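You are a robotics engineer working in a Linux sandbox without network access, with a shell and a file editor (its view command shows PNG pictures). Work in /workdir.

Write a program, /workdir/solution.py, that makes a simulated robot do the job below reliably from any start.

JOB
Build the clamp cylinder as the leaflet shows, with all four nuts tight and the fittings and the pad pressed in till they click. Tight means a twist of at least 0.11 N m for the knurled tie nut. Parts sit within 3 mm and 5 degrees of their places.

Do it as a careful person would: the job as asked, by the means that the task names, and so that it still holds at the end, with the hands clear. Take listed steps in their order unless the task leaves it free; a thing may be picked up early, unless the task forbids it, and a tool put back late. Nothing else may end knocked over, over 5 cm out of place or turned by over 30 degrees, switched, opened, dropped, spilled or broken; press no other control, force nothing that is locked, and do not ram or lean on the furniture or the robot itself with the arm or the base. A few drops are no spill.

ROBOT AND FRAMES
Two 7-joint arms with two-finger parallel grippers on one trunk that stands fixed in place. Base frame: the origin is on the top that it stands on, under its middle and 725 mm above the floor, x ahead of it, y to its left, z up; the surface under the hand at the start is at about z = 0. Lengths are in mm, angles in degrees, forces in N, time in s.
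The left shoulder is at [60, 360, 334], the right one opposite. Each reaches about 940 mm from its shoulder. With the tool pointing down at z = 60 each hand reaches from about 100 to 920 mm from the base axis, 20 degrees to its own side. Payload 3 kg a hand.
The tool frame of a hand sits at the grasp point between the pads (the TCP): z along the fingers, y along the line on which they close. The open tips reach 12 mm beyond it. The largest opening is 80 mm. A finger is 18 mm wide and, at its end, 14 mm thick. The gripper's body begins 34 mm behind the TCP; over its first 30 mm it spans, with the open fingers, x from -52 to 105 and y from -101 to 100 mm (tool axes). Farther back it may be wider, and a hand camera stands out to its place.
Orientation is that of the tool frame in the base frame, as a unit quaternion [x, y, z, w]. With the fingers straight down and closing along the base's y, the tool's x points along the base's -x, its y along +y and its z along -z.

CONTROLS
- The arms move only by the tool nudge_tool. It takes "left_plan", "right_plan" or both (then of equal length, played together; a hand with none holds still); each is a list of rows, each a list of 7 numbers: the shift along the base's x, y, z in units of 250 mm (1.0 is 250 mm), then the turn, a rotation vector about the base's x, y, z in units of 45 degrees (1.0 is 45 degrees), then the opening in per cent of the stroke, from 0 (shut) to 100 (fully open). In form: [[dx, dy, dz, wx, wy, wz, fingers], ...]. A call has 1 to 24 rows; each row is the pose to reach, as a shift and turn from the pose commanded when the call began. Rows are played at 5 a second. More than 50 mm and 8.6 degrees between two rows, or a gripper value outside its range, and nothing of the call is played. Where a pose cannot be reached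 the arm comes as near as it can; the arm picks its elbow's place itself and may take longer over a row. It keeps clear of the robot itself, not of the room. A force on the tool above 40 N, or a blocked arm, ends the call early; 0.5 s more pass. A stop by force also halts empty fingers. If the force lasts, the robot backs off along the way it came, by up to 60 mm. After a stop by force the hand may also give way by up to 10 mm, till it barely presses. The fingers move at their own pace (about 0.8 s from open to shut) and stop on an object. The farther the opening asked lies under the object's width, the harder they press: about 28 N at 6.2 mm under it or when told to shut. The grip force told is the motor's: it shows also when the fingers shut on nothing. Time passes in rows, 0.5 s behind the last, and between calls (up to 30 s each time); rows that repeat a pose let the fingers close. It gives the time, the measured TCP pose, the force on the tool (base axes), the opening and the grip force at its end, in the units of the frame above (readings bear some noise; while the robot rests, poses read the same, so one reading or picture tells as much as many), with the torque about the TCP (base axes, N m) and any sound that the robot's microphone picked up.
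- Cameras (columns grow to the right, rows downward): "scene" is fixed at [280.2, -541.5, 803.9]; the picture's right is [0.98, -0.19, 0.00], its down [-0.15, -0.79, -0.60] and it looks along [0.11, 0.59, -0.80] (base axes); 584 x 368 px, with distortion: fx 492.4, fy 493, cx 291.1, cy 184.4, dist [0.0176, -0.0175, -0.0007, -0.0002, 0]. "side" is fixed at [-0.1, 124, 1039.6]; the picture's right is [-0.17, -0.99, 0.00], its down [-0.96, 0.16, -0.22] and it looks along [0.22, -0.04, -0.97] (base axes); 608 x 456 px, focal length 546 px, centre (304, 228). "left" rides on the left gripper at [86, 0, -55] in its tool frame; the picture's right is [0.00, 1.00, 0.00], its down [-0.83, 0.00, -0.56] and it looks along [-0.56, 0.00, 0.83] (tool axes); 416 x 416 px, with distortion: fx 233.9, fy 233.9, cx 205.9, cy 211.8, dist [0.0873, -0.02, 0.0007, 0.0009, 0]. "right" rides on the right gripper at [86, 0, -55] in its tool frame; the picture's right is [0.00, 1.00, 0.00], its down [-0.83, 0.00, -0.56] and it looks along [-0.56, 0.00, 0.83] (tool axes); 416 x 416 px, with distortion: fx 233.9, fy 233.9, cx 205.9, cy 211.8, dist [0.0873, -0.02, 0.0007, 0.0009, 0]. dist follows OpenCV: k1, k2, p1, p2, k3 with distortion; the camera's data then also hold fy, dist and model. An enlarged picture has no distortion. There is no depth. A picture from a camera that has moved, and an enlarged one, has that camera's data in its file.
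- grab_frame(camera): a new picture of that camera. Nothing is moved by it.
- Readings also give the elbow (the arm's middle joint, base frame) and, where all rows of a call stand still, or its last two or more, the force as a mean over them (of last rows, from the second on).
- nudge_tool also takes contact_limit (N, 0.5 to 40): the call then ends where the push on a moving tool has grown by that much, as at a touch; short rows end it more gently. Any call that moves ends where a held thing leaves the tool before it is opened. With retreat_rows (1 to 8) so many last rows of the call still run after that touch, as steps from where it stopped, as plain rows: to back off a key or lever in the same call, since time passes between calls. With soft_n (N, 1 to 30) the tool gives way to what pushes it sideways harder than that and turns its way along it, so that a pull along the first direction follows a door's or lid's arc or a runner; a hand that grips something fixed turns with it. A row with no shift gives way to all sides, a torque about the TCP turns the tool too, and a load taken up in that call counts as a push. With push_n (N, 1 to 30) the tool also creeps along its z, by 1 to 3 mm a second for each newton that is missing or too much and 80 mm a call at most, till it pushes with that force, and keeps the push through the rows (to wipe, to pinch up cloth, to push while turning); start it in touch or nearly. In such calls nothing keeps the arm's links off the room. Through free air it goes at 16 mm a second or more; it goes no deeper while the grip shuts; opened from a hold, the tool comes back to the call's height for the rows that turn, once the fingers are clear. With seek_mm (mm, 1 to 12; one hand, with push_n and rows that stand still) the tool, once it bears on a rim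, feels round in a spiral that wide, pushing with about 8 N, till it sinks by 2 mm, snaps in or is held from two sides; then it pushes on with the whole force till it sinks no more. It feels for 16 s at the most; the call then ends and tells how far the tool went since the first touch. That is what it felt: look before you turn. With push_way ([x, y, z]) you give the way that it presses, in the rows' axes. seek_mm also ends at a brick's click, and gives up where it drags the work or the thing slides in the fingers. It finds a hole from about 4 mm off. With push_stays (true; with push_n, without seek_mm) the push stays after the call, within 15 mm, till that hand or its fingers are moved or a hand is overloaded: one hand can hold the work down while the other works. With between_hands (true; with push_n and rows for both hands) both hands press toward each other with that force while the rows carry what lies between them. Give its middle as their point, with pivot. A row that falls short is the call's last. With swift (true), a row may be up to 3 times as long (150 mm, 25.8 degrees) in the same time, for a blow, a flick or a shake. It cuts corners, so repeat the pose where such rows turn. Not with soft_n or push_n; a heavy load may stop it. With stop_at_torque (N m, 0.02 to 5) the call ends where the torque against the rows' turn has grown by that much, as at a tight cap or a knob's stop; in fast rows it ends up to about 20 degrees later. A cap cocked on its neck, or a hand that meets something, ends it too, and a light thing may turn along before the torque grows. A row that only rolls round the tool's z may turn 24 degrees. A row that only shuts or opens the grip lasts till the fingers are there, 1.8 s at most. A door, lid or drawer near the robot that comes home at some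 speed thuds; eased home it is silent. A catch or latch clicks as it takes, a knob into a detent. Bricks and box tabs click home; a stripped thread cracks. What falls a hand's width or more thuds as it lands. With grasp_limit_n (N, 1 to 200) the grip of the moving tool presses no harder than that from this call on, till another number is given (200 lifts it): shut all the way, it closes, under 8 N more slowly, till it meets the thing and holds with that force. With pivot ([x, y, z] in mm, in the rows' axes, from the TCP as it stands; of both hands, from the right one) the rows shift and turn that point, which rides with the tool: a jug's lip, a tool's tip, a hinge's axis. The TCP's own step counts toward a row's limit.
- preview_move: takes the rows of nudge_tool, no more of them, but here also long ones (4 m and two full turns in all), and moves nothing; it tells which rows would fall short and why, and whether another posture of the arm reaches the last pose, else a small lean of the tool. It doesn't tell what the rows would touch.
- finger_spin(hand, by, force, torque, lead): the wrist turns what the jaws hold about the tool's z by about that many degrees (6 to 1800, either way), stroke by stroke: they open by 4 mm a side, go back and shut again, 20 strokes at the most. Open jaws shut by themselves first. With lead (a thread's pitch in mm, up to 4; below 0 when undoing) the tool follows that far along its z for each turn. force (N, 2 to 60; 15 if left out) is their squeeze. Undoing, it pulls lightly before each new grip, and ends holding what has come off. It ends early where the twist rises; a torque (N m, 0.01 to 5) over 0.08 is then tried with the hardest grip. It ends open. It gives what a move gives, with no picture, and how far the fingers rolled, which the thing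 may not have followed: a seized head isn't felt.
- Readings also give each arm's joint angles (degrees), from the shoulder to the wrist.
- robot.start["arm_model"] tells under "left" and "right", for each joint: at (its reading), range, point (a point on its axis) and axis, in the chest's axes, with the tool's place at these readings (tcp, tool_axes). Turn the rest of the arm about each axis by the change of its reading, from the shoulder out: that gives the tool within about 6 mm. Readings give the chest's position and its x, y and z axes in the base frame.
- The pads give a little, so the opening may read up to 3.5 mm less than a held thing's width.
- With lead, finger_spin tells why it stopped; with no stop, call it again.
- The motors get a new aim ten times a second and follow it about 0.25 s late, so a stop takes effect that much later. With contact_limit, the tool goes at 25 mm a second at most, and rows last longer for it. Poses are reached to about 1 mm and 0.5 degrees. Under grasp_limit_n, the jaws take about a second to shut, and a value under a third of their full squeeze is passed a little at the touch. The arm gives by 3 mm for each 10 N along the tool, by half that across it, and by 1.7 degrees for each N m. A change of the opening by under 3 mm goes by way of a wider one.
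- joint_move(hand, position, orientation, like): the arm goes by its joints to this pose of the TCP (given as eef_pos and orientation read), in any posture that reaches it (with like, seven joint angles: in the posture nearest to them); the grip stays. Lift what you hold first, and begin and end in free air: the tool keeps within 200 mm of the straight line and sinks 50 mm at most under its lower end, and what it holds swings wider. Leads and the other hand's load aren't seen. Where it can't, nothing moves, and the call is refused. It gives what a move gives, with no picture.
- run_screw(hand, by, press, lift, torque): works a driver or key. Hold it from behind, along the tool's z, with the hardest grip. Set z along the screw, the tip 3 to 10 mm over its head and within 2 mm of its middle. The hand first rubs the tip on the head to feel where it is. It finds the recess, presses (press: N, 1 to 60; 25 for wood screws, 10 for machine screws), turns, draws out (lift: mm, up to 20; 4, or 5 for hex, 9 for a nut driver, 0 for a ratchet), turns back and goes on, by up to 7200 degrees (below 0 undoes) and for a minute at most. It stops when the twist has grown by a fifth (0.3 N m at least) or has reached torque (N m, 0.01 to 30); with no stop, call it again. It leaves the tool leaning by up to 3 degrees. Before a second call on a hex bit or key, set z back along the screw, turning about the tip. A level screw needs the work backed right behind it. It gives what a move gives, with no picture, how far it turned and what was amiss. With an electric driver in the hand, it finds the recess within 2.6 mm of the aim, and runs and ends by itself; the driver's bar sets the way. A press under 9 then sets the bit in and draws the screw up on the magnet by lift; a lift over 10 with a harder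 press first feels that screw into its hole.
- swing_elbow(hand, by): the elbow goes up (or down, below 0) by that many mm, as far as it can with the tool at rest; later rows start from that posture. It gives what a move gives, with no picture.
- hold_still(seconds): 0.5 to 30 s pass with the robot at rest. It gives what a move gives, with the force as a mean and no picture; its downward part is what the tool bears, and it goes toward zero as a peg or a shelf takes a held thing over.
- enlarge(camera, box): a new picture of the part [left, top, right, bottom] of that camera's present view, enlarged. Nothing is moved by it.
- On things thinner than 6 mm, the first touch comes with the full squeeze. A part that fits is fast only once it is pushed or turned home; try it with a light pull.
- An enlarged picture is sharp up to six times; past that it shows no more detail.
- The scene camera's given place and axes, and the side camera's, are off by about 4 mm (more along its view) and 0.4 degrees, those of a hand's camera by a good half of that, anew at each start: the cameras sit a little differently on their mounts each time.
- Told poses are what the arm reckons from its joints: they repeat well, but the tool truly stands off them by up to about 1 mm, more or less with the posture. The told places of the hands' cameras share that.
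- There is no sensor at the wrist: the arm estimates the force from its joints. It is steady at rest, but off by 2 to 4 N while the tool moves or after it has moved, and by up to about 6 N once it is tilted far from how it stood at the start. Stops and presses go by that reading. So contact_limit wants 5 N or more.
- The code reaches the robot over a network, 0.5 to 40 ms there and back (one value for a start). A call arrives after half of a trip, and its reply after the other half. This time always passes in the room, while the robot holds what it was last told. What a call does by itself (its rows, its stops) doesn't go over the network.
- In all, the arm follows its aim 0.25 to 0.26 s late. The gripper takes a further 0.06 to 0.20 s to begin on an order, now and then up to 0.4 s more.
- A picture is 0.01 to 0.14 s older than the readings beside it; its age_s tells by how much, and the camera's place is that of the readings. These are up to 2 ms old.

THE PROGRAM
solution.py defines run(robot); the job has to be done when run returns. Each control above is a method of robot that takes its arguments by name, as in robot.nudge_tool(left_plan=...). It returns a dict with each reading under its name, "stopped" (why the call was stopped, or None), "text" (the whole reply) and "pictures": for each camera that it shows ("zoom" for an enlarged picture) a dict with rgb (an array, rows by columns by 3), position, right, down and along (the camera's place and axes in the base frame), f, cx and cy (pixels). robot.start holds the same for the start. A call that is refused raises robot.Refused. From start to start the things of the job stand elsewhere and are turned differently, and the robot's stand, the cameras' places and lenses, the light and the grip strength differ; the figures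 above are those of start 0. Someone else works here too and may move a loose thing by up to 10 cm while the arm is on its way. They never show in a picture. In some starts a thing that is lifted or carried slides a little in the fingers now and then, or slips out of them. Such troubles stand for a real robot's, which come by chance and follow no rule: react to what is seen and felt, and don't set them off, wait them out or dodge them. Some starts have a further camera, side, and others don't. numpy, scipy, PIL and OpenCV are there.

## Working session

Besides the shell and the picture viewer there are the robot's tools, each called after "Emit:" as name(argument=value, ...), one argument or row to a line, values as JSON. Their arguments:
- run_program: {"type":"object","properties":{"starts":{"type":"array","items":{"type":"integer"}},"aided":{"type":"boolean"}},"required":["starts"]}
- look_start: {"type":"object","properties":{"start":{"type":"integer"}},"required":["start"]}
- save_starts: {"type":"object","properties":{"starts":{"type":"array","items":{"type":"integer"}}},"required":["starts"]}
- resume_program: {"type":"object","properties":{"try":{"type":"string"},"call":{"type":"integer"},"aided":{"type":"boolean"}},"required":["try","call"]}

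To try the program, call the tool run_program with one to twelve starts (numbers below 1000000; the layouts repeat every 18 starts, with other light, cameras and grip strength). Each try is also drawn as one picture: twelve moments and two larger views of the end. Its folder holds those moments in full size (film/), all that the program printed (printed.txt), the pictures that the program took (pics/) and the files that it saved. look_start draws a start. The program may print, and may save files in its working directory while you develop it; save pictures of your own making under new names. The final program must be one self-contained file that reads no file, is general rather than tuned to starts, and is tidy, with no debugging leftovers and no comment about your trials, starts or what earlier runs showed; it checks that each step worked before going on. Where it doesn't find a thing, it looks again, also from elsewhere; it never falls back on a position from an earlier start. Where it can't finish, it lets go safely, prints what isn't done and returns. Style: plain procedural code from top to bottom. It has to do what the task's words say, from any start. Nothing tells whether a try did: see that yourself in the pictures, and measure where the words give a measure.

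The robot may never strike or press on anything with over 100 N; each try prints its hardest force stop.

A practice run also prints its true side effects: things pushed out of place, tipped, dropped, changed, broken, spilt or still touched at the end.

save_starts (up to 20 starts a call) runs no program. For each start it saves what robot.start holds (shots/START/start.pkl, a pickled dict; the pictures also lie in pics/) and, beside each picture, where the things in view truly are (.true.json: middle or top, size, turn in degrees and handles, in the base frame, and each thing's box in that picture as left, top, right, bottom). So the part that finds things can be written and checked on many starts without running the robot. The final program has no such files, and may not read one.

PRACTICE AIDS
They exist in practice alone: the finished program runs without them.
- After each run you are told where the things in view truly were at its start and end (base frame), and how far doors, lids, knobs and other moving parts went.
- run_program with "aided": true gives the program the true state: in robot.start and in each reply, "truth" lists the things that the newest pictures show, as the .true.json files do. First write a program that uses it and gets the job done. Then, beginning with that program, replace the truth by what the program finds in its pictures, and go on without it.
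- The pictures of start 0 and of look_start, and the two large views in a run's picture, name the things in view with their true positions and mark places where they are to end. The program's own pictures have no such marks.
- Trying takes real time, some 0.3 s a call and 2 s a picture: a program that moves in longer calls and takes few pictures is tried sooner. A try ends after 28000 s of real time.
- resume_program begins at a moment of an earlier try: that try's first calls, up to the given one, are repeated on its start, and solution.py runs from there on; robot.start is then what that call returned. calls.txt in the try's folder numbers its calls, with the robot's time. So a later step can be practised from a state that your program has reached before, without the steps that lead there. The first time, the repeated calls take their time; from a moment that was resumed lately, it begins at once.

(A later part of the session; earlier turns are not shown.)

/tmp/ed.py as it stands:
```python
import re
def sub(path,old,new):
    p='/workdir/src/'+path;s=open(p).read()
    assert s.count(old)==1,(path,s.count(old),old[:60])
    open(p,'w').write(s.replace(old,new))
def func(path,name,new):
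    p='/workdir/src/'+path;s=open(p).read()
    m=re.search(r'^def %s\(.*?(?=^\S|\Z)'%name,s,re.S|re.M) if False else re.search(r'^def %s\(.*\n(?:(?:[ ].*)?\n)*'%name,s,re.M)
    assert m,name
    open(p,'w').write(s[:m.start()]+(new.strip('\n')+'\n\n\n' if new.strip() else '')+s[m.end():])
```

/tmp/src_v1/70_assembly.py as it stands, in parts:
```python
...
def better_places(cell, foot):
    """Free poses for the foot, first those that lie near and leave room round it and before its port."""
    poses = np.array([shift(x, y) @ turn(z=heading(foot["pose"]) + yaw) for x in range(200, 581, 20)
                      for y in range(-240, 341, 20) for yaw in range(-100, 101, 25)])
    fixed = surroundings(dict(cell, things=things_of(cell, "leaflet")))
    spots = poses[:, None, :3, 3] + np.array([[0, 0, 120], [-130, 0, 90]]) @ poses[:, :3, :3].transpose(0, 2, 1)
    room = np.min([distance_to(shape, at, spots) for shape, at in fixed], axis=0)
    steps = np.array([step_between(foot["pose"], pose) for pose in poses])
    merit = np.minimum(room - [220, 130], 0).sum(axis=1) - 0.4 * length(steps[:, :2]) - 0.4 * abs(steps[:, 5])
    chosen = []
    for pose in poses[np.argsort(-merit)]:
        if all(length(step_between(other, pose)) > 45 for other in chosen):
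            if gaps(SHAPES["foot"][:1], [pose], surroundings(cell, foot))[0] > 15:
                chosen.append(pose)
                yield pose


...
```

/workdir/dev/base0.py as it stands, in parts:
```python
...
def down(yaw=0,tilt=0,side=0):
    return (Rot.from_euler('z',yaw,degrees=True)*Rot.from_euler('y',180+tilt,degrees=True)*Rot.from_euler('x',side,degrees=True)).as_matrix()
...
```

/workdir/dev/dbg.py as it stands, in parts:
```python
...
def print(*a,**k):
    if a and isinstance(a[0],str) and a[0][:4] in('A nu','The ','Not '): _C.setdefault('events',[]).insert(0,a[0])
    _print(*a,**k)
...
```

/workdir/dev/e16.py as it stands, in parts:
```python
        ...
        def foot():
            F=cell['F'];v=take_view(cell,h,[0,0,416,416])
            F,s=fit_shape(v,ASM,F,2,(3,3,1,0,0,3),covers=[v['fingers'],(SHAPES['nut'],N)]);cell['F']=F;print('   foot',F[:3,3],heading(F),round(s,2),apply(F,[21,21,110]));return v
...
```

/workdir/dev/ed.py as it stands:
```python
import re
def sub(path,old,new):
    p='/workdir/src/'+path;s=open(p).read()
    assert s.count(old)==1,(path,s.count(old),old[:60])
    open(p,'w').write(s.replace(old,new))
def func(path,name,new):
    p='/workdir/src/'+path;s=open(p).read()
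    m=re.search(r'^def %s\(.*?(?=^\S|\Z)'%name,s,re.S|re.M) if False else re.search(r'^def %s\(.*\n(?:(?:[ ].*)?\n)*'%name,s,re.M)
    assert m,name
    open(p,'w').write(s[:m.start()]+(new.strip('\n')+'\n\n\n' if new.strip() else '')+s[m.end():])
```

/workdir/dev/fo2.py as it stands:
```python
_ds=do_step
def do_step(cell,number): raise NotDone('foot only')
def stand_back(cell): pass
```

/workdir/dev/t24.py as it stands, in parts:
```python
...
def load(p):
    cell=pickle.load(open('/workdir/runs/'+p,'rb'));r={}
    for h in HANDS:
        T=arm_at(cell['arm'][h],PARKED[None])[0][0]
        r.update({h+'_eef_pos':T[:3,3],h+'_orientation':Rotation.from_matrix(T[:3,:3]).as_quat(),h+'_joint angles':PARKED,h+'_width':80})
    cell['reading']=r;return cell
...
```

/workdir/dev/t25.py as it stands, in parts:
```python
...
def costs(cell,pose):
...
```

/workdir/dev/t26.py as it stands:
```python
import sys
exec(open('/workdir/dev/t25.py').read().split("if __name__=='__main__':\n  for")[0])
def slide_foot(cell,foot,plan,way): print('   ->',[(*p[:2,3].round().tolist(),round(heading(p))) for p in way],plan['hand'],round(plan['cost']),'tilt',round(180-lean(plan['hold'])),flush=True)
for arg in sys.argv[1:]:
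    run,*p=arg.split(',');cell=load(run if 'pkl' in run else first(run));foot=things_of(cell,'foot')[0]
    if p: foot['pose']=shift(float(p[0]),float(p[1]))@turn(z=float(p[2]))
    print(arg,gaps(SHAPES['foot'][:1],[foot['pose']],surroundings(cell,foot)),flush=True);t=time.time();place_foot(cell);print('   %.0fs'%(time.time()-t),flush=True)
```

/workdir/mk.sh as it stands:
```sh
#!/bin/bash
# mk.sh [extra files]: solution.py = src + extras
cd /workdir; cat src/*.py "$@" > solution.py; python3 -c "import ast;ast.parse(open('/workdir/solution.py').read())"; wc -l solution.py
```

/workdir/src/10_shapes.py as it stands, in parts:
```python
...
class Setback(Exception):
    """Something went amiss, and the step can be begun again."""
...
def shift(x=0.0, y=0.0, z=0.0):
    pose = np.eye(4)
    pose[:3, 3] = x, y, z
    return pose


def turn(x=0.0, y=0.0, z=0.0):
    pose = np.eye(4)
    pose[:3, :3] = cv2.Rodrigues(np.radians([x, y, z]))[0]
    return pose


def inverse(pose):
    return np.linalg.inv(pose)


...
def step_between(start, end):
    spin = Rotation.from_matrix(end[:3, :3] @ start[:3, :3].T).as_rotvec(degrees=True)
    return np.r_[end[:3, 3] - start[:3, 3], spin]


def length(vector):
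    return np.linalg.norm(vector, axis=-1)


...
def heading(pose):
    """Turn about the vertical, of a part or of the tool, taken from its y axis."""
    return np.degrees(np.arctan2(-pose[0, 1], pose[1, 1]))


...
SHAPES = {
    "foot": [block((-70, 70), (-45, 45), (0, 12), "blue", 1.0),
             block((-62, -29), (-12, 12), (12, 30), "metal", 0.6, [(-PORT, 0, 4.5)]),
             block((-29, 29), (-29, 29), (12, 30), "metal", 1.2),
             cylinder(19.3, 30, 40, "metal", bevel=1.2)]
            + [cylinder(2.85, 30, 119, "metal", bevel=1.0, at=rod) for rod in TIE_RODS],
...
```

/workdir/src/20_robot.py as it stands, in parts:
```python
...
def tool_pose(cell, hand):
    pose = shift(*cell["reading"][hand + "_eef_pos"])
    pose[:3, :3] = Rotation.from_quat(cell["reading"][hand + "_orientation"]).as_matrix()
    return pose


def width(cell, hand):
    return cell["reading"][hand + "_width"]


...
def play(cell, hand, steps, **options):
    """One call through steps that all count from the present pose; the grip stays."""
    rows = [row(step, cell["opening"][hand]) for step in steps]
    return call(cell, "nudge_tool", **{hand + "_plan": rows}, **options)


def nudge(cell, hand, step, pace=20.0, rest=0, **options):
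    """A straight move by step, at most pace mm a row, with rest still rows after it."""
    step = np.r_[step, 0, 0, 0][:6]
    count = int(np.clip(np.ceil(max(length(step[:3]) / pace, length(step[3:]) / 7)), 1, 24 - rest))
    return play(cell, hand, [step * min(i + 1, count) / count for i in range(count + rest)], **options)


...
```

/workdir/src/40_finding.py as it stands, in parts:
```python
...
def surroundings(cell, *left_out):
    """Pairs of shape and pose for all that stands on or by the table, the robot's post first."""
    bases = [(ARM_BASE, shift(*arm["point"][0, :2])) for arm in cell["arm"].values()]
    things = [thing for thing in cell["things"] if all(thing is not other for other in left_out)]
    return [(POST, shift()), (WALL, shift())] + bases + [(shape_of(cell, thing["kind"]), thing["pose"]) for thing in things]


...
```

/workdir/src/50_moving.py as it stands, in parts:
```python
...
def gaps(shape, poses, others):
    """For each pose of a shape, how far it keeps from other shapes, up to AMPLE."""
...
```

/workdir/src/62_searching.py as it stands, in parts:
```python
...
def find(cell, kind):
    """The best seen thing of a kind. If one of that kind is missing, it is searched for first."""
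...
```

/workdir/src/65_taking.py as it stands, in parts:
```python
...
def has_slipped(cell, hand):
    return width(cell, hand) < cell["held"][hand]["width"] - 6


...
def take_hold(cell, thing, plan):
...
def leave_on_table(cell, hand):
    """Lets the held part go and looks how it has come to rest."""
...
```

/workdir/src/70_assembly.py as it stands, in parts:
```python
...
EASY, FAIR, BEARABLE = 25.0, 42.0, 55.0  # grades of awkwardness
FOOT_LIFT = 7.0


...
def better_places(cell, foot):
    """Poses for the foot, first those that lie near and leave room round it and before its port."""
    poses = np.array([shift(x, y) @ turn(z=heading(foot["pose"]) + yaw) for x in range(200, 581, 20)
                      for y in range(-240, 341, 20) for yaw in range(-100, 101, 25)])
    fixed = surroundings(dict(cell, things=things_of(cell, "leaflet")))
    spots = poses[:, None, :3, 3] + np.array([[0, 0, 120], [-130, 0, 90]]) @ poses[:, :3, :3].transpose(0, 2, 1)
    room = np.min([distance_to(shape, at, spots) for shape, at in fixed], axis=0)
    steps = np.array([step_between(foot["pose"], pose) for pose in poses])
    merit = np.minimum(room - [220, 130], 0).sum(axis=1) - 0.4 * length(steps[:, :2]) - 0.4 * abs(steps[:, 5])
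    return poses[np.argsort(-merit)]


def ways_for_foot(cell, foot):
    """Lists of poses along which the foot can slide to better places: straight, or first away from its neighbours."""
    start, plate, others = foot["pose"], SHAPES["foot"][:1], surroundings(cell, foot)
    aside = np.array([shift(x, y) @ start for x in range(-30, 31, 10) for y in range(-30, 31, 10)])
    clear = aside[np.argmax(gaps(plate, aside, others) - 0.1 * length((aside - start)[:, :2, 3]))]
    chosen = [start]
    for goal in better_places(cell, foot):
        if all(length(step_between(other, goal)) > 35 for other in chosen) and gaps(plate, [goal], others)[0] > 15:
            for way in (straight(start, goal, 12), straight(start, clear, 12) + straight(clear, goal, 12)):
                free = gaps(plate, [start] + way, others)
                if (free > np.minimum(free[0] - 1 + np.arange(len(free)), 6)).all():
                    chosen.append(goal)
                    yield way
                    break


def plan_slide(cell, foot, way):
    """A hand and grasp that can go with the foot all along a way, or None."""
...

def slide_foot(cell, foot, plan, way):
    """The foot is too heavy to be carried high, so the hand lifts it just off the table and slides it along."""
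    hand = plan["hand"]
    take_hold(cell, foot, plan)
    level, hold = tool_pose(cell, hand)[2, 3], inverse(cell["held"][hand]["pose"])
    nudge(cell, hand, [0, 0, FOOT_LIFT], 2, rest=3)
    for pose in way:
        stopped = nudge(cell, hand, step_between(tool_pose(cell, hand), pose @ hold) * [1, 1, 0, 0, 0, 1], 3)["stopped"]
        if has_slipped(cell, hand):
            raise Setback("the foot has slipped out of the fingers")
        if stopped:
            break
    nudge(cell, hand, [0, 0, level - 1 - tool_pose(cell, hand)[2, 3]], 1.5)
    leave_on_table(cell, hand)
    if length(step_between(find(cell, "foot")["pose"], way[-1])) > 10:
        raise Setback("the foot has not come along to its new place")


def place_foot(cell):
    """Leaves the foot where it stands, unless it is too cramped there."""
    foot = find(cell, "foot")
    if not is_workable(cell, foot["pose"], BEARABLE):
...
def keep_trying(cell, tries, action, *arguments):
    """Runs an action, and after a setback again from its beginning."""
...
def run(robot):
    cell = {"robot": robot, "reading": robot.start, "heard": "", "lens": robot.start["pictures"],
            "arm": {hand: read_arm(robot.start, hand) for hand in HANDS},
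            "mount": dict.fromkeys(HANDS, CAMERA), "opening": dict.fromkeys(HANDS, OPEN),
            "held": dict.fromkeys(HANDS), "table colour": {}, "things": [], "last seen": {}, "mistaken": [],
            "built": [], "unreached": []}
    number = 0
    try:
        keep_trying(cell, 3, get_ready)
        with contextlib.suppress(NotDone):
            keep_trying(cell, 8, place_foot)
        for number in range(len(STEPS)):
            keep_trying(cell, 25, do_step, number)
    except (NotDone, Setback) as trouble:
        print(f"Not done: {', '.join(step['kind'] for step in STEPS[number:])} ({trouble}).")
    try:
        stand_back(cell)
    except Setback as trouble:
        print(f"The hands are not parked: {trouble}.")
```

Emit:
run_program(
  starts=[156,174,192],
)

```text
start 156: the program ran to its end; ended at 175 s after 109 calls; force stops 0; side effects: none; picture: runs/051_start156/film.png
truly, at the start (base frame, mm): cylinder foot middle [151.0, -84.0, 60.0], turned 10.0 degrees; barrel gasket middle [363.0, 211.0, 14.0], turned -107.0 degrees; cylinder barrel middle [509.0, 77.0, 30.0], turned -27.0 degrees; piston middle [279.0, 156.0, 50.0], turned -27.0 degrees; buffer ring middle [179.0, 236.0, 5.0], turned 52.0 degrees; cylinder head middle [320.0, -96.0, 10.0], turned -6.0 degrees; rod bush middle [479.0, -220.0, 11.0], turned -54.0 degrees; knurled tie nut middle [441.0, 138.0, 7.0], turned 16.0 degrees; knurled tie nut middle [227.0, -192.0, 7.0], turned 169.0 degrees; knurled tie nut middle [497.0, -7.0, 7.0], turned 151.0 degrees; knurled tie nut middle [533.0, -156.0, 7.0], turned -41.0 degrees; red air fitting middle [223.0, 31.0, 16.0], turned 29.0 degrees; blue air fitting middle [396.0, 59.0, 16.0], turned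 -17.0 degrees; pressure pad middle [262.0, 336.0, 9.0], turned -139.0 degrees; cylinder leaflet middle [579.0, 350.0, 133.0], turned -88.0 degrees; fitting block middle [445.0, -100.0, 10.0], turned -90.0 degrees
truly, at the end (base frame, mm): cylinder foot middle [211.0, -96.0, 60.0], turned 63.0 degrees; barrel gasket middle [363.0, 211.0, 14.0], turned -107.0 degrees; cylinder barrel middle [509.0, 77.0, 30.0], turned -27.0 degrees; piston middle [279.0, 156.0, 50.0], turned -27.0 degrees; buffer ring middle [179.0, 236.0, 5.0], turned 52.0 degrees; cylinder head middle [324.0, -98.0, 10.0], turned 2.0 degrees; rod bush middle [479.0, -220.0, 11.0], turned -54.0 degrees; knurled tie nut middle [441.0, 138.0, 7.0], turned 16.0 degrees; knurled tie nut middle [227.0, -192.0, 7.0], turned 169.0 degrees; knurled tie nut middle [497.0, -7.0, 7.0], turned 151.0 degrees; knurled tie nut middle [533.0, -156.0, 7.0], turned -41.0 degrees; red air fitting middle [223.0, 31.0, 16.0], turned 29.0 degrees; blue air fitting middle [396.0, 59.0, 16.0], turned -17.0 degrees; pressure pad middle [262.0, 336.0, 9.0], turned -139.0 degrees; fitting block middle [445.0, -100.0, 10.0], turned -90.0 degrees; gasket rest middle [363.0, 211.0, 6.0], turned -107.0 degrees
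 l nudge 3  [200.3, -83.1, 166.3] F [0.3, -0.9, -2.3] w 20.0 0.0 [ 63   1   7 145  21  30  91]  
 172.5 place_foot ========== foot call 105 real 289
 172.5 look_over [197.7 -94.8  60.6]
 172.5   route 2 (0.0s)
 173.6    #106 l nudge 2  [187.7, -103.7, 191.5] F [-0.9, 0.1, -2.1] w 20.0 0.1 [ 63   0   8 144  32  31  90]  
 173.6   find_leaflet (np.float32(0.1), '[135.4  36.5   0. ] h20 l56') (0.4s)
 173.6   recognise v56 ['foot'] [0] -> ('foot', 0.74, '[210.1 -96.2   0. ] h63 l0') (1.3s)
 173.6   is_workable (False, 55.0, '[210.1 -96.2   0. ] h63 l0') (0.9s)
Not done: gasket, barrel, piston, buffer ring, head, bush, nut, nut, nut, nut, red fitting, blue fitting, pad (foot only).
                                                                                                                                                                                                                                                                                                                                                                                                                                                                                                                                                                                                                                                                                                                                                                                                                                                                                                                                                                                                                                                                                                                                                                                                                                                                                                                                                                                                                                                                                                                                                            
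END t=174 real=306 built=0 ['Not done: gasket, barrel, piston, buffer ring, head, bush, nut, nut, nut, nut, red fitting, blue fitting, pad (foot only).', '100 foot: the foot has slipped out of the fingers', '135 foot: the foot has slipped out of the fingers', '170 foot: the foot has slipped out of the fingers']

start 174: the program ran to its end; ended at 106 s after 70 calls; force stops 0; side effects: none; picture: runs/051_start174/film.png
truly, at the start (base frame, mm): cylinder foot middle [151.0, -84.0, 60.0], turned 10.0 degrees; barrel gasket middle [363.0, 211.0, 14.0], turned -107.0 degrees; cylinder barrel middle [509.0, 77.0, 30.0], turned -27.0 degrees; piston middle [279.0, 156.0, 50.0], turned -27.0 degrees; buffer ring middle [179.0, 236.0, 5.0], turned 52.0 degrees; cylinder head middle [320.0, -96.0, 10.0], turned -6.0 degrees; rod bush middle [479.0, -221.0, 11.0], turned -54.0 degrees; knurled tie nut middle [441.0, 138.0, 7.0], turned 16.0 degrees; knurled tie nut middle [227.0, -192.0, 7.0], turned 169.0 degrees; knurled tie nut middle [497.0, -7.0, 7.0], turned 151.0 degrees; knurled tie nut middle [533.0, -156.0, 7.0], turned -41.0 degrees; red air fitting middle [223.0, 31.0, 16.0], turned 29.0 degrees; blue air fitting middle [396.0, 59.0, 16.0], turned -17.0 degrees; pressure pad middle [262.0, 336.0, 9.0], turned -139.0 degrees; cylinder leaflet middle [579.0, 349.0, 133.0], turned -88.0 degrees; gasket rest middle [363.0, 211.0, 6.0], turned -107.0 degrees
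truly, at the end (base frame, mm): cylinder foot middle [200.0, -80.0, 60.0], turned 86.0 degrees; barrel gasket middle [363.0, 211.0, 14.0], turned -107.0 degrees; cylinder barrel middle [509.0, 77.0, 30.0], turned -27.0 degrees; piston middle [279.0, 156.0, 50.0], turned -27.0 degrees; buffer ring middle [179.0, 236.0, 5.0], turned 52.0 degrees; cylinder head middle [320.0, -96.0, 10.0], turned -6.0 degrees; rod bush middle [479.0, -221.0, 11.0], turned -54.0 degrees; knurled tie nut middle [441.0, 138.0, 7.0], turned 16.0 degrees; knurled tie nut middle [227.0, -192.0, 7.0], turned 169.0 degrees; knurled tie nut middle [497.0, -7.0, 7.0], turned 151.0 degrees; knurled tie nut middle [533.0, -156.0, 7.0], turned -41.0 degrees; red air fitting middle [223.0, 31.0, 16.0], turned 29.0 degrees; blue air fitting middle [396.0, 59.0, 16.0], turned -17.0 degrees; pressure pad middle [262.0, 336.0, 9.0], turned -139.0 degrees; fitting block middle [445.0, -100.0, 10.0], turned -90.0 degrees; gasket rest middle [363.0, 211.0, 6.0], turned -107.0 degrees
.5, 121.8] F [0.7, 0.0, -16.0] w 64.8 39.4 [ 43   9  28 145  17  26  80]  
  99.2    #63 l nudge 2  [196.4, -79.7, 121.3] F [-0.5, -2.0, -16.8] w 64.8 39.9 [ 43   9  27 146  18  24  86]  
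 100.1    #64 l nudge 2  [201.2, -80.1, 121.4] F [-1.0, 0.0, -16.1] w 64.8 39.8 [ 44   8  26 146  19  22  93]  
 101.8    #65 l nudge 6  [201.1, -79.2, 114.2] F [1.9, -0.1, -12.2] w 64.8 39.9 [ 44  10  26 147  19  20  93]  
 102.7    #66 l nudge 1  [201.3, -80.3, 112.4] F [0.8, -0.9, -1.3] w 76.9 0.1 [ 44  10  26 146  19  20  93]  
 104.4    #67 l nudge 6  [201.0, -79.6, 182.5] F [0.2, -0.8, -1.9] w 76.9 0.0 [ 43  -1  27 146  22  32  92]  
 104.4   recognise v39 ['foot'] [0] -> ('foot', 0.7, '[199.6 -80.8   0. ] h86 l0') (1.3s)
Not done: gasket, barrel, piston, buffer ring, head, bush, nut, nut, nut, nut, red fitting, blue fitting, pad (foot only).
                                                                                                                                                                                                                                                                                                                                                                                                                                                                                                                                                                                                                                                                                                                                                                                                                                                                                                                                                                                                                                                                                                                                                                                                                                                                                                                                                                                                                                                                                                                                                            
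END t=104 real=184 built=0 ['Not done: gasket, barrel, piston, buffer ring, head, bush, nut, nut, nut, nut, red fitting, blue fitting, pad (foot only).']

start 192: the program ran to its end; ended at 101 s after 69 calls; force stops 0; side effects: none; picture: runs/051_start192/film.png
truly, at the start (base frame, mm): cylinder foot middle [151.0, -84.0, 60.0], turned 10.0 degrees; barrel gasket middle [363.0, 211.0, 14.0], turned -107.0 degrees; cylinder barrel middle [509.0, 77.0, 30.0], turned -27.0 degrees; piston middle [279.0, 156.0, 50.0], turned -27.0 degrees; buffer ring middle [179.0, 236.0, 5.0], turned 52.0 degrees; cylinder head middle [320.0, -96.0, 10.0], turned -6.0 degrees; rod bush middle [479.0, -220.0, 11.0], turned -54.0 degrees; knurled tie nut middle [441.0, 138.0, 7.0], turned 16.0 degrees; knurled tie nut middle [227.0, -192.0, 7.0], turned 169.0 degrees; knurled tie nut middle [497.0, -7.0, 7.0], turned 151.0 degrees; knurled tie nut middle [533.0, -156.0, 7.0], turned -41.0 degrees; red air fitting middle [223.0, 31.0, 16.0], turned 29.0 degrees; blue air fitting middle [396.0, 59.0, 16.0], turned -17.0 degrees; pressure pad middle [262.0, 336.0, 9.0], turned -139.0 degrees; cylinder leaflet middle [579.0, 350.0, 133.0], turned -88.0 degrees; gasket rest middle [363.0, 211.0, 6.0], turned -107.0 degrees
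truly, at the end (base frame, mm): cylinder foot middle [201.0, -79.0, 60.0], turned 86.0 degrees; barrel gasket middle [363.0, 211.0, 14.0], turned -107.0 degrees; cylinder barrel middle [509.0, 77.0, 30.0], turned -27.0 degrees; piston middle [279.0, 156.0, 50.0], turned -27.0 degrees; buffer ring middle [179.0, 236.0, 5.0], turned 52.0 degrees; cylinder head middle [320.0, -96.0, 10.0], turned -6.0 degrees; rod bush middle [479.0, -220.0, 11.0], turned -54.0 degrees; knurled tie nut middle [441.0, 138.0, 7.0], turned 16.0 degrees; knurled tie nut middle [227.0, -192.0, 7.0], turned 169.0 degrees; knurled tie nut middle [497.0, -7.0, 7.0], turned 151.0 degrees; knurled tie nut middle [533.0, -156.0, 7.0], turned -41.0 degrees; red air fitting middle [223.0, 31.0, 16.0], turned 29.0 degrees; blue air fitting middle [396.0, 59.0, 16.0], turned -17.0 degrees; pressure pad middle [262.0, 336.0, 9.0], turned -139.0 degrees; fitting block middle [445.0, -100.0, 10.0], turned -90.0 degrees; gasket rest middle [363.0, 211.0, 6.0], turned -107.0 degrees
 120.7] F [-2.3, -0.6, -13.4] w 64.7 30.4 [ 60   8  11 145  23  27  76]  
  94.4    #62 l nudge 2  [196.4, -80.5, 121.2] F [-1.7, 0.1, -14.6] w 64.7 31.3 [ 61   8  10 145  24  25  82]  
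  95.3    #63 l nudge 2  [201.5, -79.3, 120.6] F [-3.5, 0.9, -14.8] w 64.7 30.7 [ 61   8  10 146  25  23  89]  
  97.0    #64 l nudge 6  [201.2, -78.9, 114.1] F [-3.1, 2.4, -11.4] w 64.7 30.8 [ 61   9  10 146  26  22  88]  
  98.2    #65 l nudge 1  [201.3, -79.3, 113.2] F [-1.5, 0.7, -0.5] w 76.7 0.0 [ 61   9  10 146  26  22  87]  
  99.9    #66 l nudge 6  [201.2, -78.6, 183.1] F [-0.8, -0.6, -0.3] w 76.7 0.1 [ 60  -1   9 146  22  32  93]  
  99.9   recognise v38 ['foot'] [0] -> ('foot', 0.75, '[199.8 -79.2   0. ] h86 l0') (1.5s)
Not done: gasket, barrel, piston, buffer ring, head, bush, nut, nut, nut, nut, red fitting, blue fitting, pad (foot only).
                                                                                                                                                                                                                                                                                                                                                                                                                                                                                                                                                                                                                                                                                                                                                                                                                                                                                                                                                                                                                                                                                                                                                                                                                                                                                                                                                                                                                                                                                                                                                            
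END t=100 real=176 built=0 ['Not done: gasket, barrel, piston, buffer ring, head, bush, nut, nut, nut, nut, red fitting, blue fitting, pad (foot only).']
```

```bash
cd /workdir; sed -n '/=== foot/,$p' runs/051_start156/printed.txt | cut -c1-170 | grep -v "fit\|route" | head -70; grep -h "nudge [2-9] \|recognise.*foot" runs/051_start174/printed.txt | tail -14 | cut -c1-150
```

```text
  47.2 place_foot ========== foot call 44 real 107
  47.2   is_workable (False, 55.0, '[148.6 -85.8   0. ] h11 l0') (0.7s)
  47.2   is_workable (True, 25.0, '[200. -80.   0.] h86 l0') (4.1s)
  47.2   plan_transfer ('left', 24, 'tilt 12', '[148.6 -85.8   0. ] h11 l0') (2.7s)
  72.3    #45 r nudge 15  [429.3, -630.8, 301.1] F [0.6, -0.6, 0.7] w 79.9 0.0 [-12 -14 -23 138  -6  55 -16]  
  75.1    #46 r joint 0  [429.7, -631.5, 300.8] F [1.0, -0.9, -0.4] w 79.9 0.1 [ 36 -35 -66 135 -35  64   6]  
  77.9    #47 l joint 0  [429.8, 630.8, 300.3] F [-0.8, -0.2, -0.7] w 79.9 0.0 [-36 -13   0 138   0  55 -21]  
  82.4    #48 l nudge 19  [148.7, -85.3, 193.9] F [0.1, -0.9, -1.1] w 77.0 0.1 [  0   3  77 138   6  49  38]  
  85.2    #49 l joint 0  [149.6, -86.2, 194.0] F [0.0, -0.7, -0.9] w 77.0 0.1 [ 65   0  10 138  10  50  34]  
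  87.3    #53 l nudge 5  [150.4, -83.4, 139.3] F [-0.8, -0.8, -0.6] w 77.0 0.1 [ 65   7  10 140   9  42  33]  
  89.3    #55 l nudge 6 {'contact_limit': 8} [151.3, -83.8, 114.0] F [-1.9, -0.4, -0.9] w 77.0 0.0 [ 65  11  10 140   9  38  33]  
  91.0    #56 l nudge 2  [151.1, -84.1, 114.1] F [-3.4, -3.7, -1.1] w 64.8 24.7 [ 65  11  10 140   9  38  33]  
  91.0   forget foot (0.0s)
  92.9    #57 l nudge 7  [150.7, -83.0, 116.1] F [-1.0, -0.2, -16.6] w 64.8 24.7 [ 65  10  11 140   9  38  33]  
  93.8    #58 l nudge 2  [155.9, -86.1, 122.5] F [4.4, 0.3, -10.8] w 64.4 24.4 [ 65  10  10 140  11  38  39]  
  94.7    #59 l nudge 2  [159.8, -85.9, 122.4] F [-1.2, -2.1, -11.1] w 64.8 24.1 [ 65   9  10 140  13  37  44]  
  95.7    #60 l nudge 2  [165.5, -84.5, 123.2] F [-2.2, -3.1, -8.6] w 64.8 24.7 [ 64   9   9 141  15  35  49]  
  96.6    #61 l nudge 2  [170.4, -82.9, 123.9] F [-1.3, -0.5, -7.5] w 64.8 24.4 [ 64   8   9 142  17  34  54]  
  97.6    #62 l nudge 2  [175.0, -82.5, 123.8] F [-3.8, 1.4, -3.5] w 63.6 22.2 [ 64   8   8 143  19  32  59]  
  99.5    #63 l nudge 2  [180.7, -81.2, 121.6] F [-1.0, 0.9, -0.8] w 0.0 19.2 [ 64   8   8 143  21  30  65]  row 2 (left hand): the held thing left the tool; the commande
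  99.5 !! Setback in slide_foot: the foot has slipped out of the fingers
 100.7    #64 l nudge 1  [179.2, -84.2, 122.1] F [-3.4, -7.3, 1.0] w 18.5 0.0 [ 64   8   8 143  21  30  65]  
 101.8    #65 l nudge 3  [180.4, -80.5, 165.8] F [-0.6, 0.4, -1.3] w 20.0 0.0 [ 63   2   8 143  19  37  67]  
 101.8 place_foot ========== foot call 65 real 173
 101.8 look_over [165.4 -82.1  60.8]
 102.8    #66 l nudge 2  [152.0, -82.5, 191.4] F [-1.2, 0.7, -2.2] w 20.0 0.0 [ 64   0   9 141  23  47  55]  
 102.8   find_leaflet (0.0, False) (0.2s)
 102.8   recognise v42 ['foot'] [0] -> ('foot', 0.73, '[178.4 -84.2   0. ] h36 l0') (1.4s)
 102.8   is_workable (False, 55.0, '[178.4 -84.2   0. ] h36 l0') (1.0s)
 102.8   is_workable (True, 25.0, '[200. -80.   0.] h86 l0') (3.8s)
 102.8   plan_transfer ('left', 14, 'tilt 12', '[178.4 -84.2   0. ] h36 l0') (2.2s)
 122.7    #70 l nudge 2  [179.3, -84.1, 193.0] F [-0.9, -0.4, 0.2] w 77.0 0.0 [ 63   0   9 140  14  46  51]  
 124.8    #74 l nudge 5  [179.9, -84.4, 139.5] F [-0.8, -0.8, -0.8] w 77.0 0.1 [ 62   7   9 141  15  38  50]  
 126.8    #76 l nudge 6 {'contact_limit': 8} [180.0, -84.0, 114.8] F [-0.9, -0.3, -0.1] w 77.0 0.1 [ 62  11   9 141  15  34  49]  
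 128.6    #77 l nudge 2  [179.5, -84.2, 115.0] F [-1.3, -3.9, -1.1] w 64.8 25.2 [ 63  11   9 141  15  34  50]  
 128.6   forget foot (0.0s)
 130.6    #78 l nudge 7  [179.2, -83.0, 117.4] F [0.7, 0.2, -13.8] w 64.8 24.5 [ 62  10   9 141  15  35  50]  
 131.5    #79 l nudge 2  [183.1, -84.5, 119.0] F [-2.2, 1.0, -7.6] w 64.8 24.8 [ 62  10   9 141  17  33  55]  
 132.4    #80 l nudge 2  [184.6, -83.9, 119.7] F [-2.3, -1.3, -4.7] w 64.8 24.5 [ 62   9   9 142  19  32  60]  
 133.3    #81 l nudge 2  [188.0, -82.1, 119.9] F [-2.9, -0.2, -5.9] w 64.0 22.9 [ 63   9   9 143  21  30  66]  
 134.9    #82 l nudge 2  [192.9, -79.5, 120.6] F [-3.7, 2.6, 0.1] w 5.2 24.3 [ 62   8   8 144  23  28  70]  row 2 (left hand): the held thing left the tool; the commanded
 134.9 !! Setback in slide_foot: the foot has slipped out of the fingers
 135.9    #83 l nudge 1  [192.7, -80.6, 120.8] F [-1.6, 0.3, 0.0] w 20.4 0.0 [ 63   8   8 144  23  28  70]  
 137.0    #84 l nudge 3  [193.1, -79.8, 165.8] F [-1.2, 0.3, -1.4] w 20.4 0.0 [ 62   1   8 144  20  35  73]  
 137.0 place_foot ========== foot call 84 real 231
 137.0 look_over [185.8 -81.5  60.3]
 137.9    #85 l nudge 1  [172.5, -85.2, 190.8] F [-0.6, -0.4, -1.2] w 20.4 0.0 [ 62   0   9 142  27  42  65]  
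 137.9   find_leaflet (0.0, False) (0.3s)
 137.9   recognise v49 ['foot'] [0] -> ('foot', 0.71, '[ 195.6 -106.9    0. ] h42 l0') (1.1s)
 137.9   is_workable (False, 55.0, '[ 195.6 -106.9    0. ] h42 l0') (0.9s)
 137.9   is_workable (True, 25.0, '[200. -80.   0.] h92 l0') (3.4s)
 137.9   plan_transfer ('left', 14, 'tilt 12', '[ 195.6 -106.9    0. ] h42 l0') (2.2s)
 156.0    #89 l nudge 3  [197.4, -106.3, 193.2] F [-0.8, 0.5, 0.0] w 77.0 0.2 [ 61   3   9 135  14  46  56]  
 158.1    #93 l nudge 5  [196.4, -107.1, 139.5] F [-1.1, -0.1, 0.0] w 77.0 0.1 [ 61  10   9 136  15  38  55]  
 160.1    #95 l nudge 6 {'contact_limit': 8} [196.6, -107.4, 113.7] F [0.2, -0.6, -0.5] w 77.0 0.0 [ 61  14   9 136  14  35  55]  
 161.8    #96 l nudge 2  [196.5, -107.4, 113.5] F [0.0, -0.8, -0.1] w 64.8 24.7 [ 61  14   9 136  14  35  55]  
 161.8   forget foot (0.0s)
 163.7    #97 l nudge 7  [196.2, -106.7, 116.4] F [0.3, -0.8, -16.9] w 64.8 24.7 [ 61  13   9 136  14  35  55]  
 164.6    #98 l nudge 2  [196.9, -103.6, 116.7] F [-0.7, -0.8, -16.5] w 64.8 24.4 [ 61  13   9 137  16  34  60]  
 165.6    #99 l nudge 2  [197.4, -99.5, 117.5] F [1.1, -1.0, -14.8] w 64.8 25.2 [ 62  12   9 139  18  31  66]  
 166.5    #100 l nudge 2  [198.9, -96.1, 119.1] F [-0.8, -3.3, -9.1] w 64.8 24.5 [ 62  11   8 141  20  30  70]  
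 167.4    #101 l nudge 2  [199.5, -91.1, 119.8] F [-1.1, -2.8, -6.3] w 64.8 24.0 [ 62  10   8 142  22  27  76]  
 168.3    #102 l nudge 2  [200.2, -88.2, 120.3] F [-0.2, -4.4, -4.5] w 64.0 22.9 [ 63   9   8 144  24  25  81]  
 170.2    #103 l nudge 2  [199.8, -83.0, 121.3] F [-1.5, -1.4, -0.5] w 0.0 14.6 [ 63   8   8 145  25  24  88]  row 2 (left hand): the held thing left the tool; the comman
 170.2 !! Setback in slide_foot: the foot has slipped out of the fingers
 171.4    #104 l nudge 1  [199.8, -83.1, 121.4] F [-1.2, -1.5, -0.1] w 20.0 0.1 [ 63   8   8 145  25  24  88]  
 172.5    #105 l nudge 3  [200.3, -83.1, 166.3] F [0.3, -0.9, -2.3] w 20.0 0.0 [ 63   1   7 145  21  30  91]  
 172.5 place_foot ========== foot call 105 real 289
 172.5 look_over [197.7 -94.8  60.6]
 173.6    #106 l nudge 2  [187.7, -103.7, 191.5] F [-0.9, 0.1, -2.1] w 20.0 0.1 [ 63   0   8 144  32  31  90]  
  91.0    #54 l nudge 7  [151.6, -85.3, 117.1] F [0.2, -0.8, -15.8] w 64.8 40.3 [ 42  12  32 139   1  38  40]  
  91.9    #55 l nudge 2  [155.2, -86.6, 117.3] F [0.1, -1.7, -15.9] w 64.8 39.8 [ 42  12  32 140   3  37  45]  
  92.9    #56 l nudge 2  [160.7, -85.8, 121.3] F [0.0, -1.5, -16.5] w 64.8 39.5 [ 42  11  32 141   6  36  49]  
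  93.8    #57 l nudge 2  [167.1, -85.1, 121.3] F [0.3, -1.3, -16.1] w 64.8 40.3 [ 42  11  31 141   8  35  54]  
  94.7    #58 l nudge 2  [170.6, -83.7, 120.8] F [-0.6, -1.2, -15.1] w 64.8 40.2 [ 42  10  30 142  10  33  59]  
  95.6    #59 l nudge 2  [176.2, -83.2, 120.6] F [-0.4, -1.4, -15.3] w 64.8 39.7 [ 42  10  29 143  11  31  65]  
  96.5    #60 l nudge 2  [180.6, -83.3, 121.6] F [-0.7, -0.2, -15.5] w 64.8 40.0 [ 42  10  29 143  13  30  70]  
  97.4    #61 l nudge 2  [187.1, -81.8, 121.7] F [1.4, -1.0, -15.9] w 64.8 39.7 [ 42   9  29 144  16  27  74]  
  98.3    #62 l nudge 2  [190.4, -80.5, 121.8] F [0.7, 0.0, -16.0] w 64.8 39.4 [ 43   9  28 145  17  26  80]  
  99.2    #63 l nudge 2  [196.4, -79.7, 121.3] F [-0.5, -2.0, -16.8] w 64.8 39.9 [ 43   9  27 146  18  24  86]  
 100.1    #64 l nudge 2  [201.2, -80.1, 121.4] F [-1.0, 0.0, -16.1] w 64.8 39.8 [ 44   8  26 146  19  22  93]  
 101.8    #65 l nudge 6  [201.1, -79.2, 114.2] F [1.9, -0.1, -12.2] w 64.8 39.9 [ 44  10  26 147  19  20  93]  
 104.4    #67 l nudge 6  [201.0, -79.6, 182.5] F [0.2, -0.8, -1.9] w 76.9 0.0 [ 43  -1  27 146  22  32  92]  
 104.4   recognise v39 ['foot'] [0] -> ('foot', 0.7, '[199.6 -80.8   0. ] h86 l0') (1.3s)
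```

```bash
cd /workdir; cat > /tmp/e.py <<'E'
exec(open('/workdir/dev/ed.py').read())
func('70_assembly.py','slide_foot','''
def slide_foot(cell, foot, plan, way):
    """The foot is too heavy to be carried high, so the hand lifts it just off the table and slides it along.

    It is held by two opposite tie rods. If it begins to turn in the grip, the opening shrinks, and it is set down.
    """
    hand = plan["hand"]
    take_hold(cell, foot, plan)
    level, held = tool_pose(cell, hand)[2, 3], cell["held"][hand]
    nudge(cell, hand, [0, 0, FOOT_LIFT], 2, rest=3)
    for pose in way:
        step = step_between(tool_pose(cell, hand), pose @ inverse(held["pose"])) * [1, 1, 0, 0, 0, 1]
        if play(cell, hand, np.outer(EASED, step))["stopped"] or width(cell, hand) < held["width"] - 0.45:
            break
    if has_slipped(cell, hand):
        raise Setback("the foot has slipped out of the fingers")
    nudge(cell, hand, [0, 0, level - tool_pose(cell, hand)[2, 3]], 1.5, contact_limit=12)
    leave_on_table(cell, hand)
    if length(step_between(find(cell, "foot")["pose"], way[-1])) > 10:
        raise Setback("the foot has not come along to its new place")
''')
sub('70_assembly.py','FOOT_LIFT = 7.0','FOOT_LIFT = 7.0\nEASED = (0.1, 0.35, 0.65, 0.9, 1.0)')
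sub('70_assembly.py','keep_trying(cell, 8, place_foot)','keep_trying(cell, 12, place_foot)')
E
python3 /tmp/e.py; ./mk.sh
cat > /tmp/q.py <<'E'
exec(open('/workdir/dev/t25.py').read().split("if __name__=='__main__':\n  for")[0])
cell=load('051_start156/cell_105.pkl');foot={'kind':'foot','pose':shift(210.1,-96.2)@turn(z=63),'support':1.0};cell['things'].append(foot)
print([(t['kind'],t['pose'][:2,3].round()) for t in cell['things']])
print(costs(cell,foot['pose']),gaps(SHAPES['foot'][:1],[foot['pose']],surroundings(cell,foot)))
for w in itertools.islice(ways_for_foot(cell,foot),4): print(len(w),w[-1][:2,3],heading(w[-1]),costs(cell,w[-1]),bool(plan_slide(cell,foot,w)))
E
python3 /tmp/q.py
```

```text
2059 solution.py
[('leaflet', array([479., 350.])), ('fitting block', array([444., -86.])), ('gasket rest', array([361., 210.])), ('gasket', array([361., 211.])), ('red fitting', array([221.,  31.])), ('blue fitting', array([394.,  60.])), ('piston', array([277., 155.])), ('buffer ring', array([177., 236.])), ('head', array([302., -95.])), ('pad', array([261., 335.])), ('nut', array([496.,  -7.])), ('nut', array([440., 138.])), ('bush', array([ 478., -219.])), ('nut', array([ 226., -191.])), ('nut', array([ 532., -155.])), ('barrel', array([508.,  78.])), ('foot', array([210., -96.]))]
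{'@red ': 124} [-1.1]
```

```bash
cd /workdir; cat > /tmp/e.py <<'E'
exec(open('/workdir/dev/ed.py').read())
sub('70_assembly.py','for x in range(200, 581, 20)','for x in range(180, 581, 20)')
sub('70_assembly.py','''    return poses[np.argsort(-merit)]
''','''    return [poses[index] for index in np.argsort(-merit) if length(steps[index]) > 20]
''')
sub('70_assembly.py','    chosen = [start]\n','    chosen = []\n')
E
python3 /tmp/e.py; ./mk.sh; sed -i 's/for p in way\]/for p in way[-1:]],len(way)/' dev/t26.py
(timeout 100 python3 dev/t26.py 050_start156/cell_44.pkl 050_start156/cell_44.pkl,210,-96,63 050_start156/cell_44.pkl,196,-81,62 > /tmp/a.txt 2>&1 &  timeout 100 python3 dev/t26.py 050_start156/cell_44.pkl,200,-80,72  041_start133 040_start130 > /tmp/b.txt 2>&1; wait); cat /tmp/a.txt /tmp/b.txt; ./mk.sh dev/dbg.py dev/fo2.py
```

```text
2059 solution.py
050_start156/cell_44.pkl [27.1]
   -> [(200.0, -80.0, 86)] 10 left 24 tilt 12
   20s
050_start156/cell_44.pkl,210,-96,63 [-1.]
   -> [(200.0, -80.0, 88)] 4 left 16 tilt 12
   19s
050_start156/cell_44.pkl,196,-81,62 [17.4]
   -> [(200.0, -80.0, 87)] 4 left 17 tilt 12
   18s
050_start156/cell_44.pkl,200,-80,72 [22.1]
   5s
041_start133 [22.4]
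   -> [(280.0, -140.0, -4)] 14 left 19 tilt 24
   9s
040_start130 [30.]
   -> [(360.0, 340.0, -52)] 6 right 17 tilt 0
   17s
2146 solution.py
```

Emit:
run_program(
  starts=[156],
)

```text
start 156: the program ran to its end; ended at 156 s after 93 calls; force stops 0; side effects: none; picture: runs/052_start156/film.png
truly, at the start (base frame, mm): cylinder foot middle [151.0, -84.0, 60.0], turned 10.0 degrees; barrel gasket middle [363.0, 211.0, 14.0], turned -107.0 degrees; cylinder barrel middle [509.0, 77.0, 30.0], turned -27.0 degrees; piston middle [279.0, 156.0, 50.0], turned -27.0 degrees; buffer ring middle [179.0, 236.0, 5.0], turned 52.0 degrees; cylinder head middle [320.0, -96.0, 10.0], turned -6.0 degrees; rod bush middle [479.0, -220.0, 11.0], turned -54.0 degrees; knurled tie nut middle [441.0, 138.0, 7.0], turned 16.0 degrees; knurled tie nut middle [227.0, -192.0, 7.0], turned 169.0 degrees; knurled tie nut middle [497.0, -7.0, 7.0], turned 151.0 degrees; knurled tie nut middle [533.0, -156.0, 7.0], turned -41.0 degrees; red air fitting middle [223.0, 31.0, 16.0], turned 29.0 degrees; blue air fitting middle [396.0, 59.0, 16.0], turned -17.0 degrees; pressure pad middle [262.0, 336.0, 9.0], turned -139.0 degrees; cylinder leaflet middle [579.0, 350.0, 133.0], turned -88.0 degrees; fitting block middle [445.0, -100.0, 10.0], turned -90.0 degrees
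truly, at the end (base frame, mm): cylinder foot middle [201.0, -99.0, 60.0], turned 106.0 degrees; barrel gasket middle [363.0, 211.0, 14.0], turned -107.0 degrees; cylinder barrel middle [509.0, 77.0, 30.0], turned -27.0 degrees; piston middle [279.0, 156.0, 50.0], turned -27.0 degrees; buffer ring middle [179.0, 236.0, 5.0], turned 52.0 degrees; cylinder head middle [320.0, -96.0, 10.0], turned -6.0 degrees; rod bush middle [479.0, -220.0, 11.0], turned -54.0 degrees; knurled tie nut middle [441.0, 138.0, 7.0], turned 16.0 degrees; knurled tie nut middle [227.0, -192.0, 7.0], turned 169.0 degrees; knurled tie nut middle [497.0, -7.0, 7.0], turned 151.0 degrees; knurled tie nut middle [533.0, -156.0, 7.0], turned -41.0 degrees; red air fitting middle [223.0, 31.0, 16.0], turned 29.0 degrees; blue air fitting middle [396.0, 59.0, 16.0], turned -17.0 degrees; pressure pad middle [262.0, 336.0, 9.0], turned -139.0 degrees; fitting block middle [445.0, -100.0, 10.0], turned -90.0 degrees; gasket rest middle [363.0, 211.0, 6.0], turned -107.0 degrees
   #86 l nudge 5  [197.7, -97.1, 121.5] F [-1.1, 1.7, -13.8] w 64.8 24.6 [ 53  10  20 144  55  19  73]  
 149.3    #87 l nudge 5  [201.2, -97.6, 121.7] F [-1.2, 0.0, -14.8] w 64.8 25.2 [ 53  10  20 145  59  15  77]  
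 150.8    #88 l nudge 5 {'contact_limit': 12} [201.4, -98.0, 117.2] F [-2.0, -0.5, -6.6] w 64.8 24.4 [ 53  11  21 145  60  14  76]  
 152.2    #89 l nudge 1  [201.0, -98.2, 117.5] F [-1.2, -0.9, -0.6] w 77.0 0.0 [ 53  11  21 145  60  15  76]  
 153.9    #90 l nudge 6  [201.0, -97.9, 183.8] F [-1.4, -0.8, -1.5] w 77.0 0.1 [ 53   0  19 147  48  23  90]  
 153.9   recognise v50 ['foot'] [0] -> ('foot', 0.74, '[200.2 -98.8   0. ] h106 l0') (1.6s)
Not done: gasket, barrel, piston, buffer ring, head, bush, nut, nut, nut, nut, red fitting, blue fitting, pad (foot only).
                                                                                                                                                                                                                                                                                                                                                                                                                                                                                                                                                                                                                                                                                                                                                                                                                                                                                                                                                                                                                                                                                                                                                                                                                                                                                                                                                                                                                                                                                                                                                            
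END t=154 real=289 built=0 ['Not done: gasket, barrel, piston, buffer ring, head, bush, nut, nut, nut, nut, red fitting, blue fitting, pad (foot only).', '106 foot: the foot has not come along to its new place']
```

```bash
cd /workdir; sed -n '/=== foot/,$p' runs/052_start156/printed.txt | cut -c1-130 | grep -v "fit\|route\|joint" | head -90
```

```text
  49.1 place_foot ========== foot call 45 real 114
  49.1   is_workable (False, 55.0, '[148.2 -85.6   0. ] h11 l0') (0.5s)
  49.1   is_workable (False, 25.0, '[ 180. -120.    0.] h11 l0') (0.9s)
  49.1   is_workable (True, 25.0, '[200. -80.   0.] h86 l0') (3.9s)
  49.1   plan_transfer ('left', 24, 'tilt 12', '[148.2 -85.6   0. ] h11 l0') (2.9s)
  75.5    #46 r nudge 15  [429.1, -632.0, 300.4] F [1.3, -2.1, -0.2] w 79.9 0.0 [-12 -14 -23 137  -5  55 -17]  
  84.9    #49 l nudge 19  [148.5, -86.2, 193.7] F [-0.9, -0.4, -0.9] w 77.0 0.0 [  0   4  76 138   4  50  39]  
  89.8    #54 l nudge 5  [150.8, -83.7, 139.3] F [0.1, 0.6, -0.3] w 77.0 0.1 [ 55   7  20 140   8  41  35]  
  91.8    #56 l nudge 6 {'contact_limit': 8} [150.5, -83.4, 113.1] F [0.0, -0.9, -0.9] w 77.0 0.0 [ 55  11  20 140   6  38  36]  
  93.5    #57 l nudge 2  [150.4, -83.7, 113.2] F [-0.9, -4.3, -1.2] w 64.8 25.0 [ 56  11  20 140   6  37  36]  
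  93.5   forget foot (0.0s)
  95.4    #58 l nudge 7  [150.4, -83.0, 116.2] F [-0.9, -0.5, -16.0] w 64.8 25.1 [ 55  11  20 140   6  38  36]  
  96.9    #59 l nudge 5  [154.3, -85.9, 117.8] F [0.7, -0.6, -11.1] w 64.8 25.3 [ 55  11  19 140   8  37  41]  
  98.4    #60 l nudge 5  [159.2, -85.1, 118.4] F [-0.7, -3.2, -8.7] w 64.8 24.4 [ 55  10  19 141  10  36  45]  
 100.0    #61 l nudge 5  [163.4, -84.1, 119.4] F [-1.7, -0.1, -4.3] w 64.8 24.8 [ 55  10  18 141  12  34  50]  
 101.5    #62 l nudge 5  [169.6, -84.1, 119.6] F [-3.4, -2.7, -6.1] w 64.0 22.9 [ 55   9  18 142  15  33  56]  
 103.3    #63 l nudge 5 {'contact_limit': 12} [169.8, -84.1, 119.4] F [-2.0, 0.7, -2.9] w 63.6 22.7 [ 55  10  18 142  15  33  56] 
 104.2    #64 l nudge 1  [170.2, -83.0, 119.6] F [-0.9, -0.6, -2.0] w 77.0 0.1 [ 55   9  18 142  15  33  56]  
 105.9    #65 l nudge 6  [170.1, -82.4, 189.2] F [-0.7, -0.2, -1.4] w 77.0 0.1 [ 54   0  18 141  16  44  57]  
 105.9   recognise v43 ['foot'] [0] -> ('foot', 0.73, '[166.  -83.2   0. ] h31 l0') (1.4s)
 105.9 !! Setback in slide_foot: the foot has not come along to its new place
 105.9 place_foot ========== foot call 68 real 201
 105.9   is_workable (False, 55.0, '[166.  -83.2   0. ] h31 l0') (1.0s)
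 105.9   is_workable (True, 25.0, '[ 200. -100.    0.] h106 l0') (2.8s)
 105.9   plan_transfer ('left', 19, 'tilt 24', '[166.  -83.2   0. ] h31 l0') (2.6s)
 126.4    #69 l nudge 3  [168.4, -84.2, 194.8] F [-0.9, 0.2, -1.0] w 77.0 0.1 [ 52   4  17 134  21  57  41]  
 128.4    #73 l nudge 5  [168.1, -83.7, 140.2] F [-0.3, 0.5, -1.5] w 77.0 0.0 [ 52  10  18 135  22  49  39]  
 130.4    #75 l nudge 6 {'contact_limit': 8} [168.1, -84.1, 114.1] F [0.9, -0.3, 0.2] w 77.0 0.0 [ 52  14  18 135  21  46  38]  
 132.1    #76 l nudge 2  [168.0, -84.2, 114.2] F [0.9, -0.8, 0.8] w 64.8 25.1 [ 52  14  17 135  21  46  39]  
 132.1   forget foot (0.0s)
 134.0    #77 l nudge 7  [167.4, -83.7, 117.3] F [0.2, 0.2, -14.4] w 64.8 24.5 [ 52  14  18 135  21  46  39]  
 135.6    #78 l nudge 5  [171.9, -85.5, 121.1] F [-2.1, 1.7, -14.9] w 64.4 24.4 [ 52  13  17 137  25  44  43]  
 137.1    #79 l nudge 5  [174.6, -86.4, 121.0] F [-1.9, 0.4, -14.5] w 64.8 25.0 [ 52  12  17 138  28  42  47]  
 138.6    #80 l nudge 5  [178.0, -88.5, 121.3] F [-2.1, 0.9, -15.5] w 64.8 25.2 [ 51  11  18 139  32  39  50]  
 140.1    #81 l nudge 5  [181.7, -90.1, 121.2] F [-0.5, 0.4, -14.9] w 64.8 24.7 [ 51  11  18 140  35  36  54]  
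 141.7    #82 l nudge 5  [185.1, -90.5, 120.6] F [-0.5, 0.6, -15.0] w 64.8 25.0 [ 51  10  18 141  39  33  58]  
 143.2    #83 l nudge 5  [188.3, -92.4, 121.2] F [0.3, -1.5, -13.8] w 64.8 24.9 [ 51  10  18 142  43  30  62]  
 144.7    #84 l nudge 5  [191.1, -94.5, 121.1] F [0.2, 0.3, -13.9] w 64.8 25.2 [ 52  10  19 143  48  26  65]  
 146.2    #85 l nudge 5  [195.2, -95.5, 121.5] F [-0.5, 0.6, -14.6] w 64.8 25.0 [ 52  10  19 144  52  23  68]  
 147.8    #86 l nudge 5  [197.7, -97.1, 121.5] F [-1.1, 1.7, -13.8] w 64.8 24.6 [ 53  10  20 144  55  19  73]  
 149.3    #87 l nudge 5  [201.2, -97.6, 121.7] F [-1.2, 0.0, -14.8] w 64.8 25.2 [ 53  10  20 145  59  15  77]  
 150.8    #88 l nudge 5 {'contact_limit': 12} [201.4, -98.0, 117.2] F [-2.0, -0.5, -6.6] w 64.8 24.4 [ 53  11  21 145  60  14  76]
 152.2    #89 l nudge 1  [201.0, -98.2, 117.5] F [-1.2, -0.9, -0.6] w 77.0 0.0 [ 53  11  21 145  60  15  76]  
 153.9    #90 l nudge 6  [201.0, -97.9, 183.8] F [-1.4, -0.8, -1.5] w 77.0 0.1 [ 53   0  19 147  48  23  90]  
 153.9   recognise v50 ['foot'] [0] -> ('foot', 0.74, '[200.2 -98.8   0. ] h106 l0') (1.6s)
                                                                                                                                  
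```

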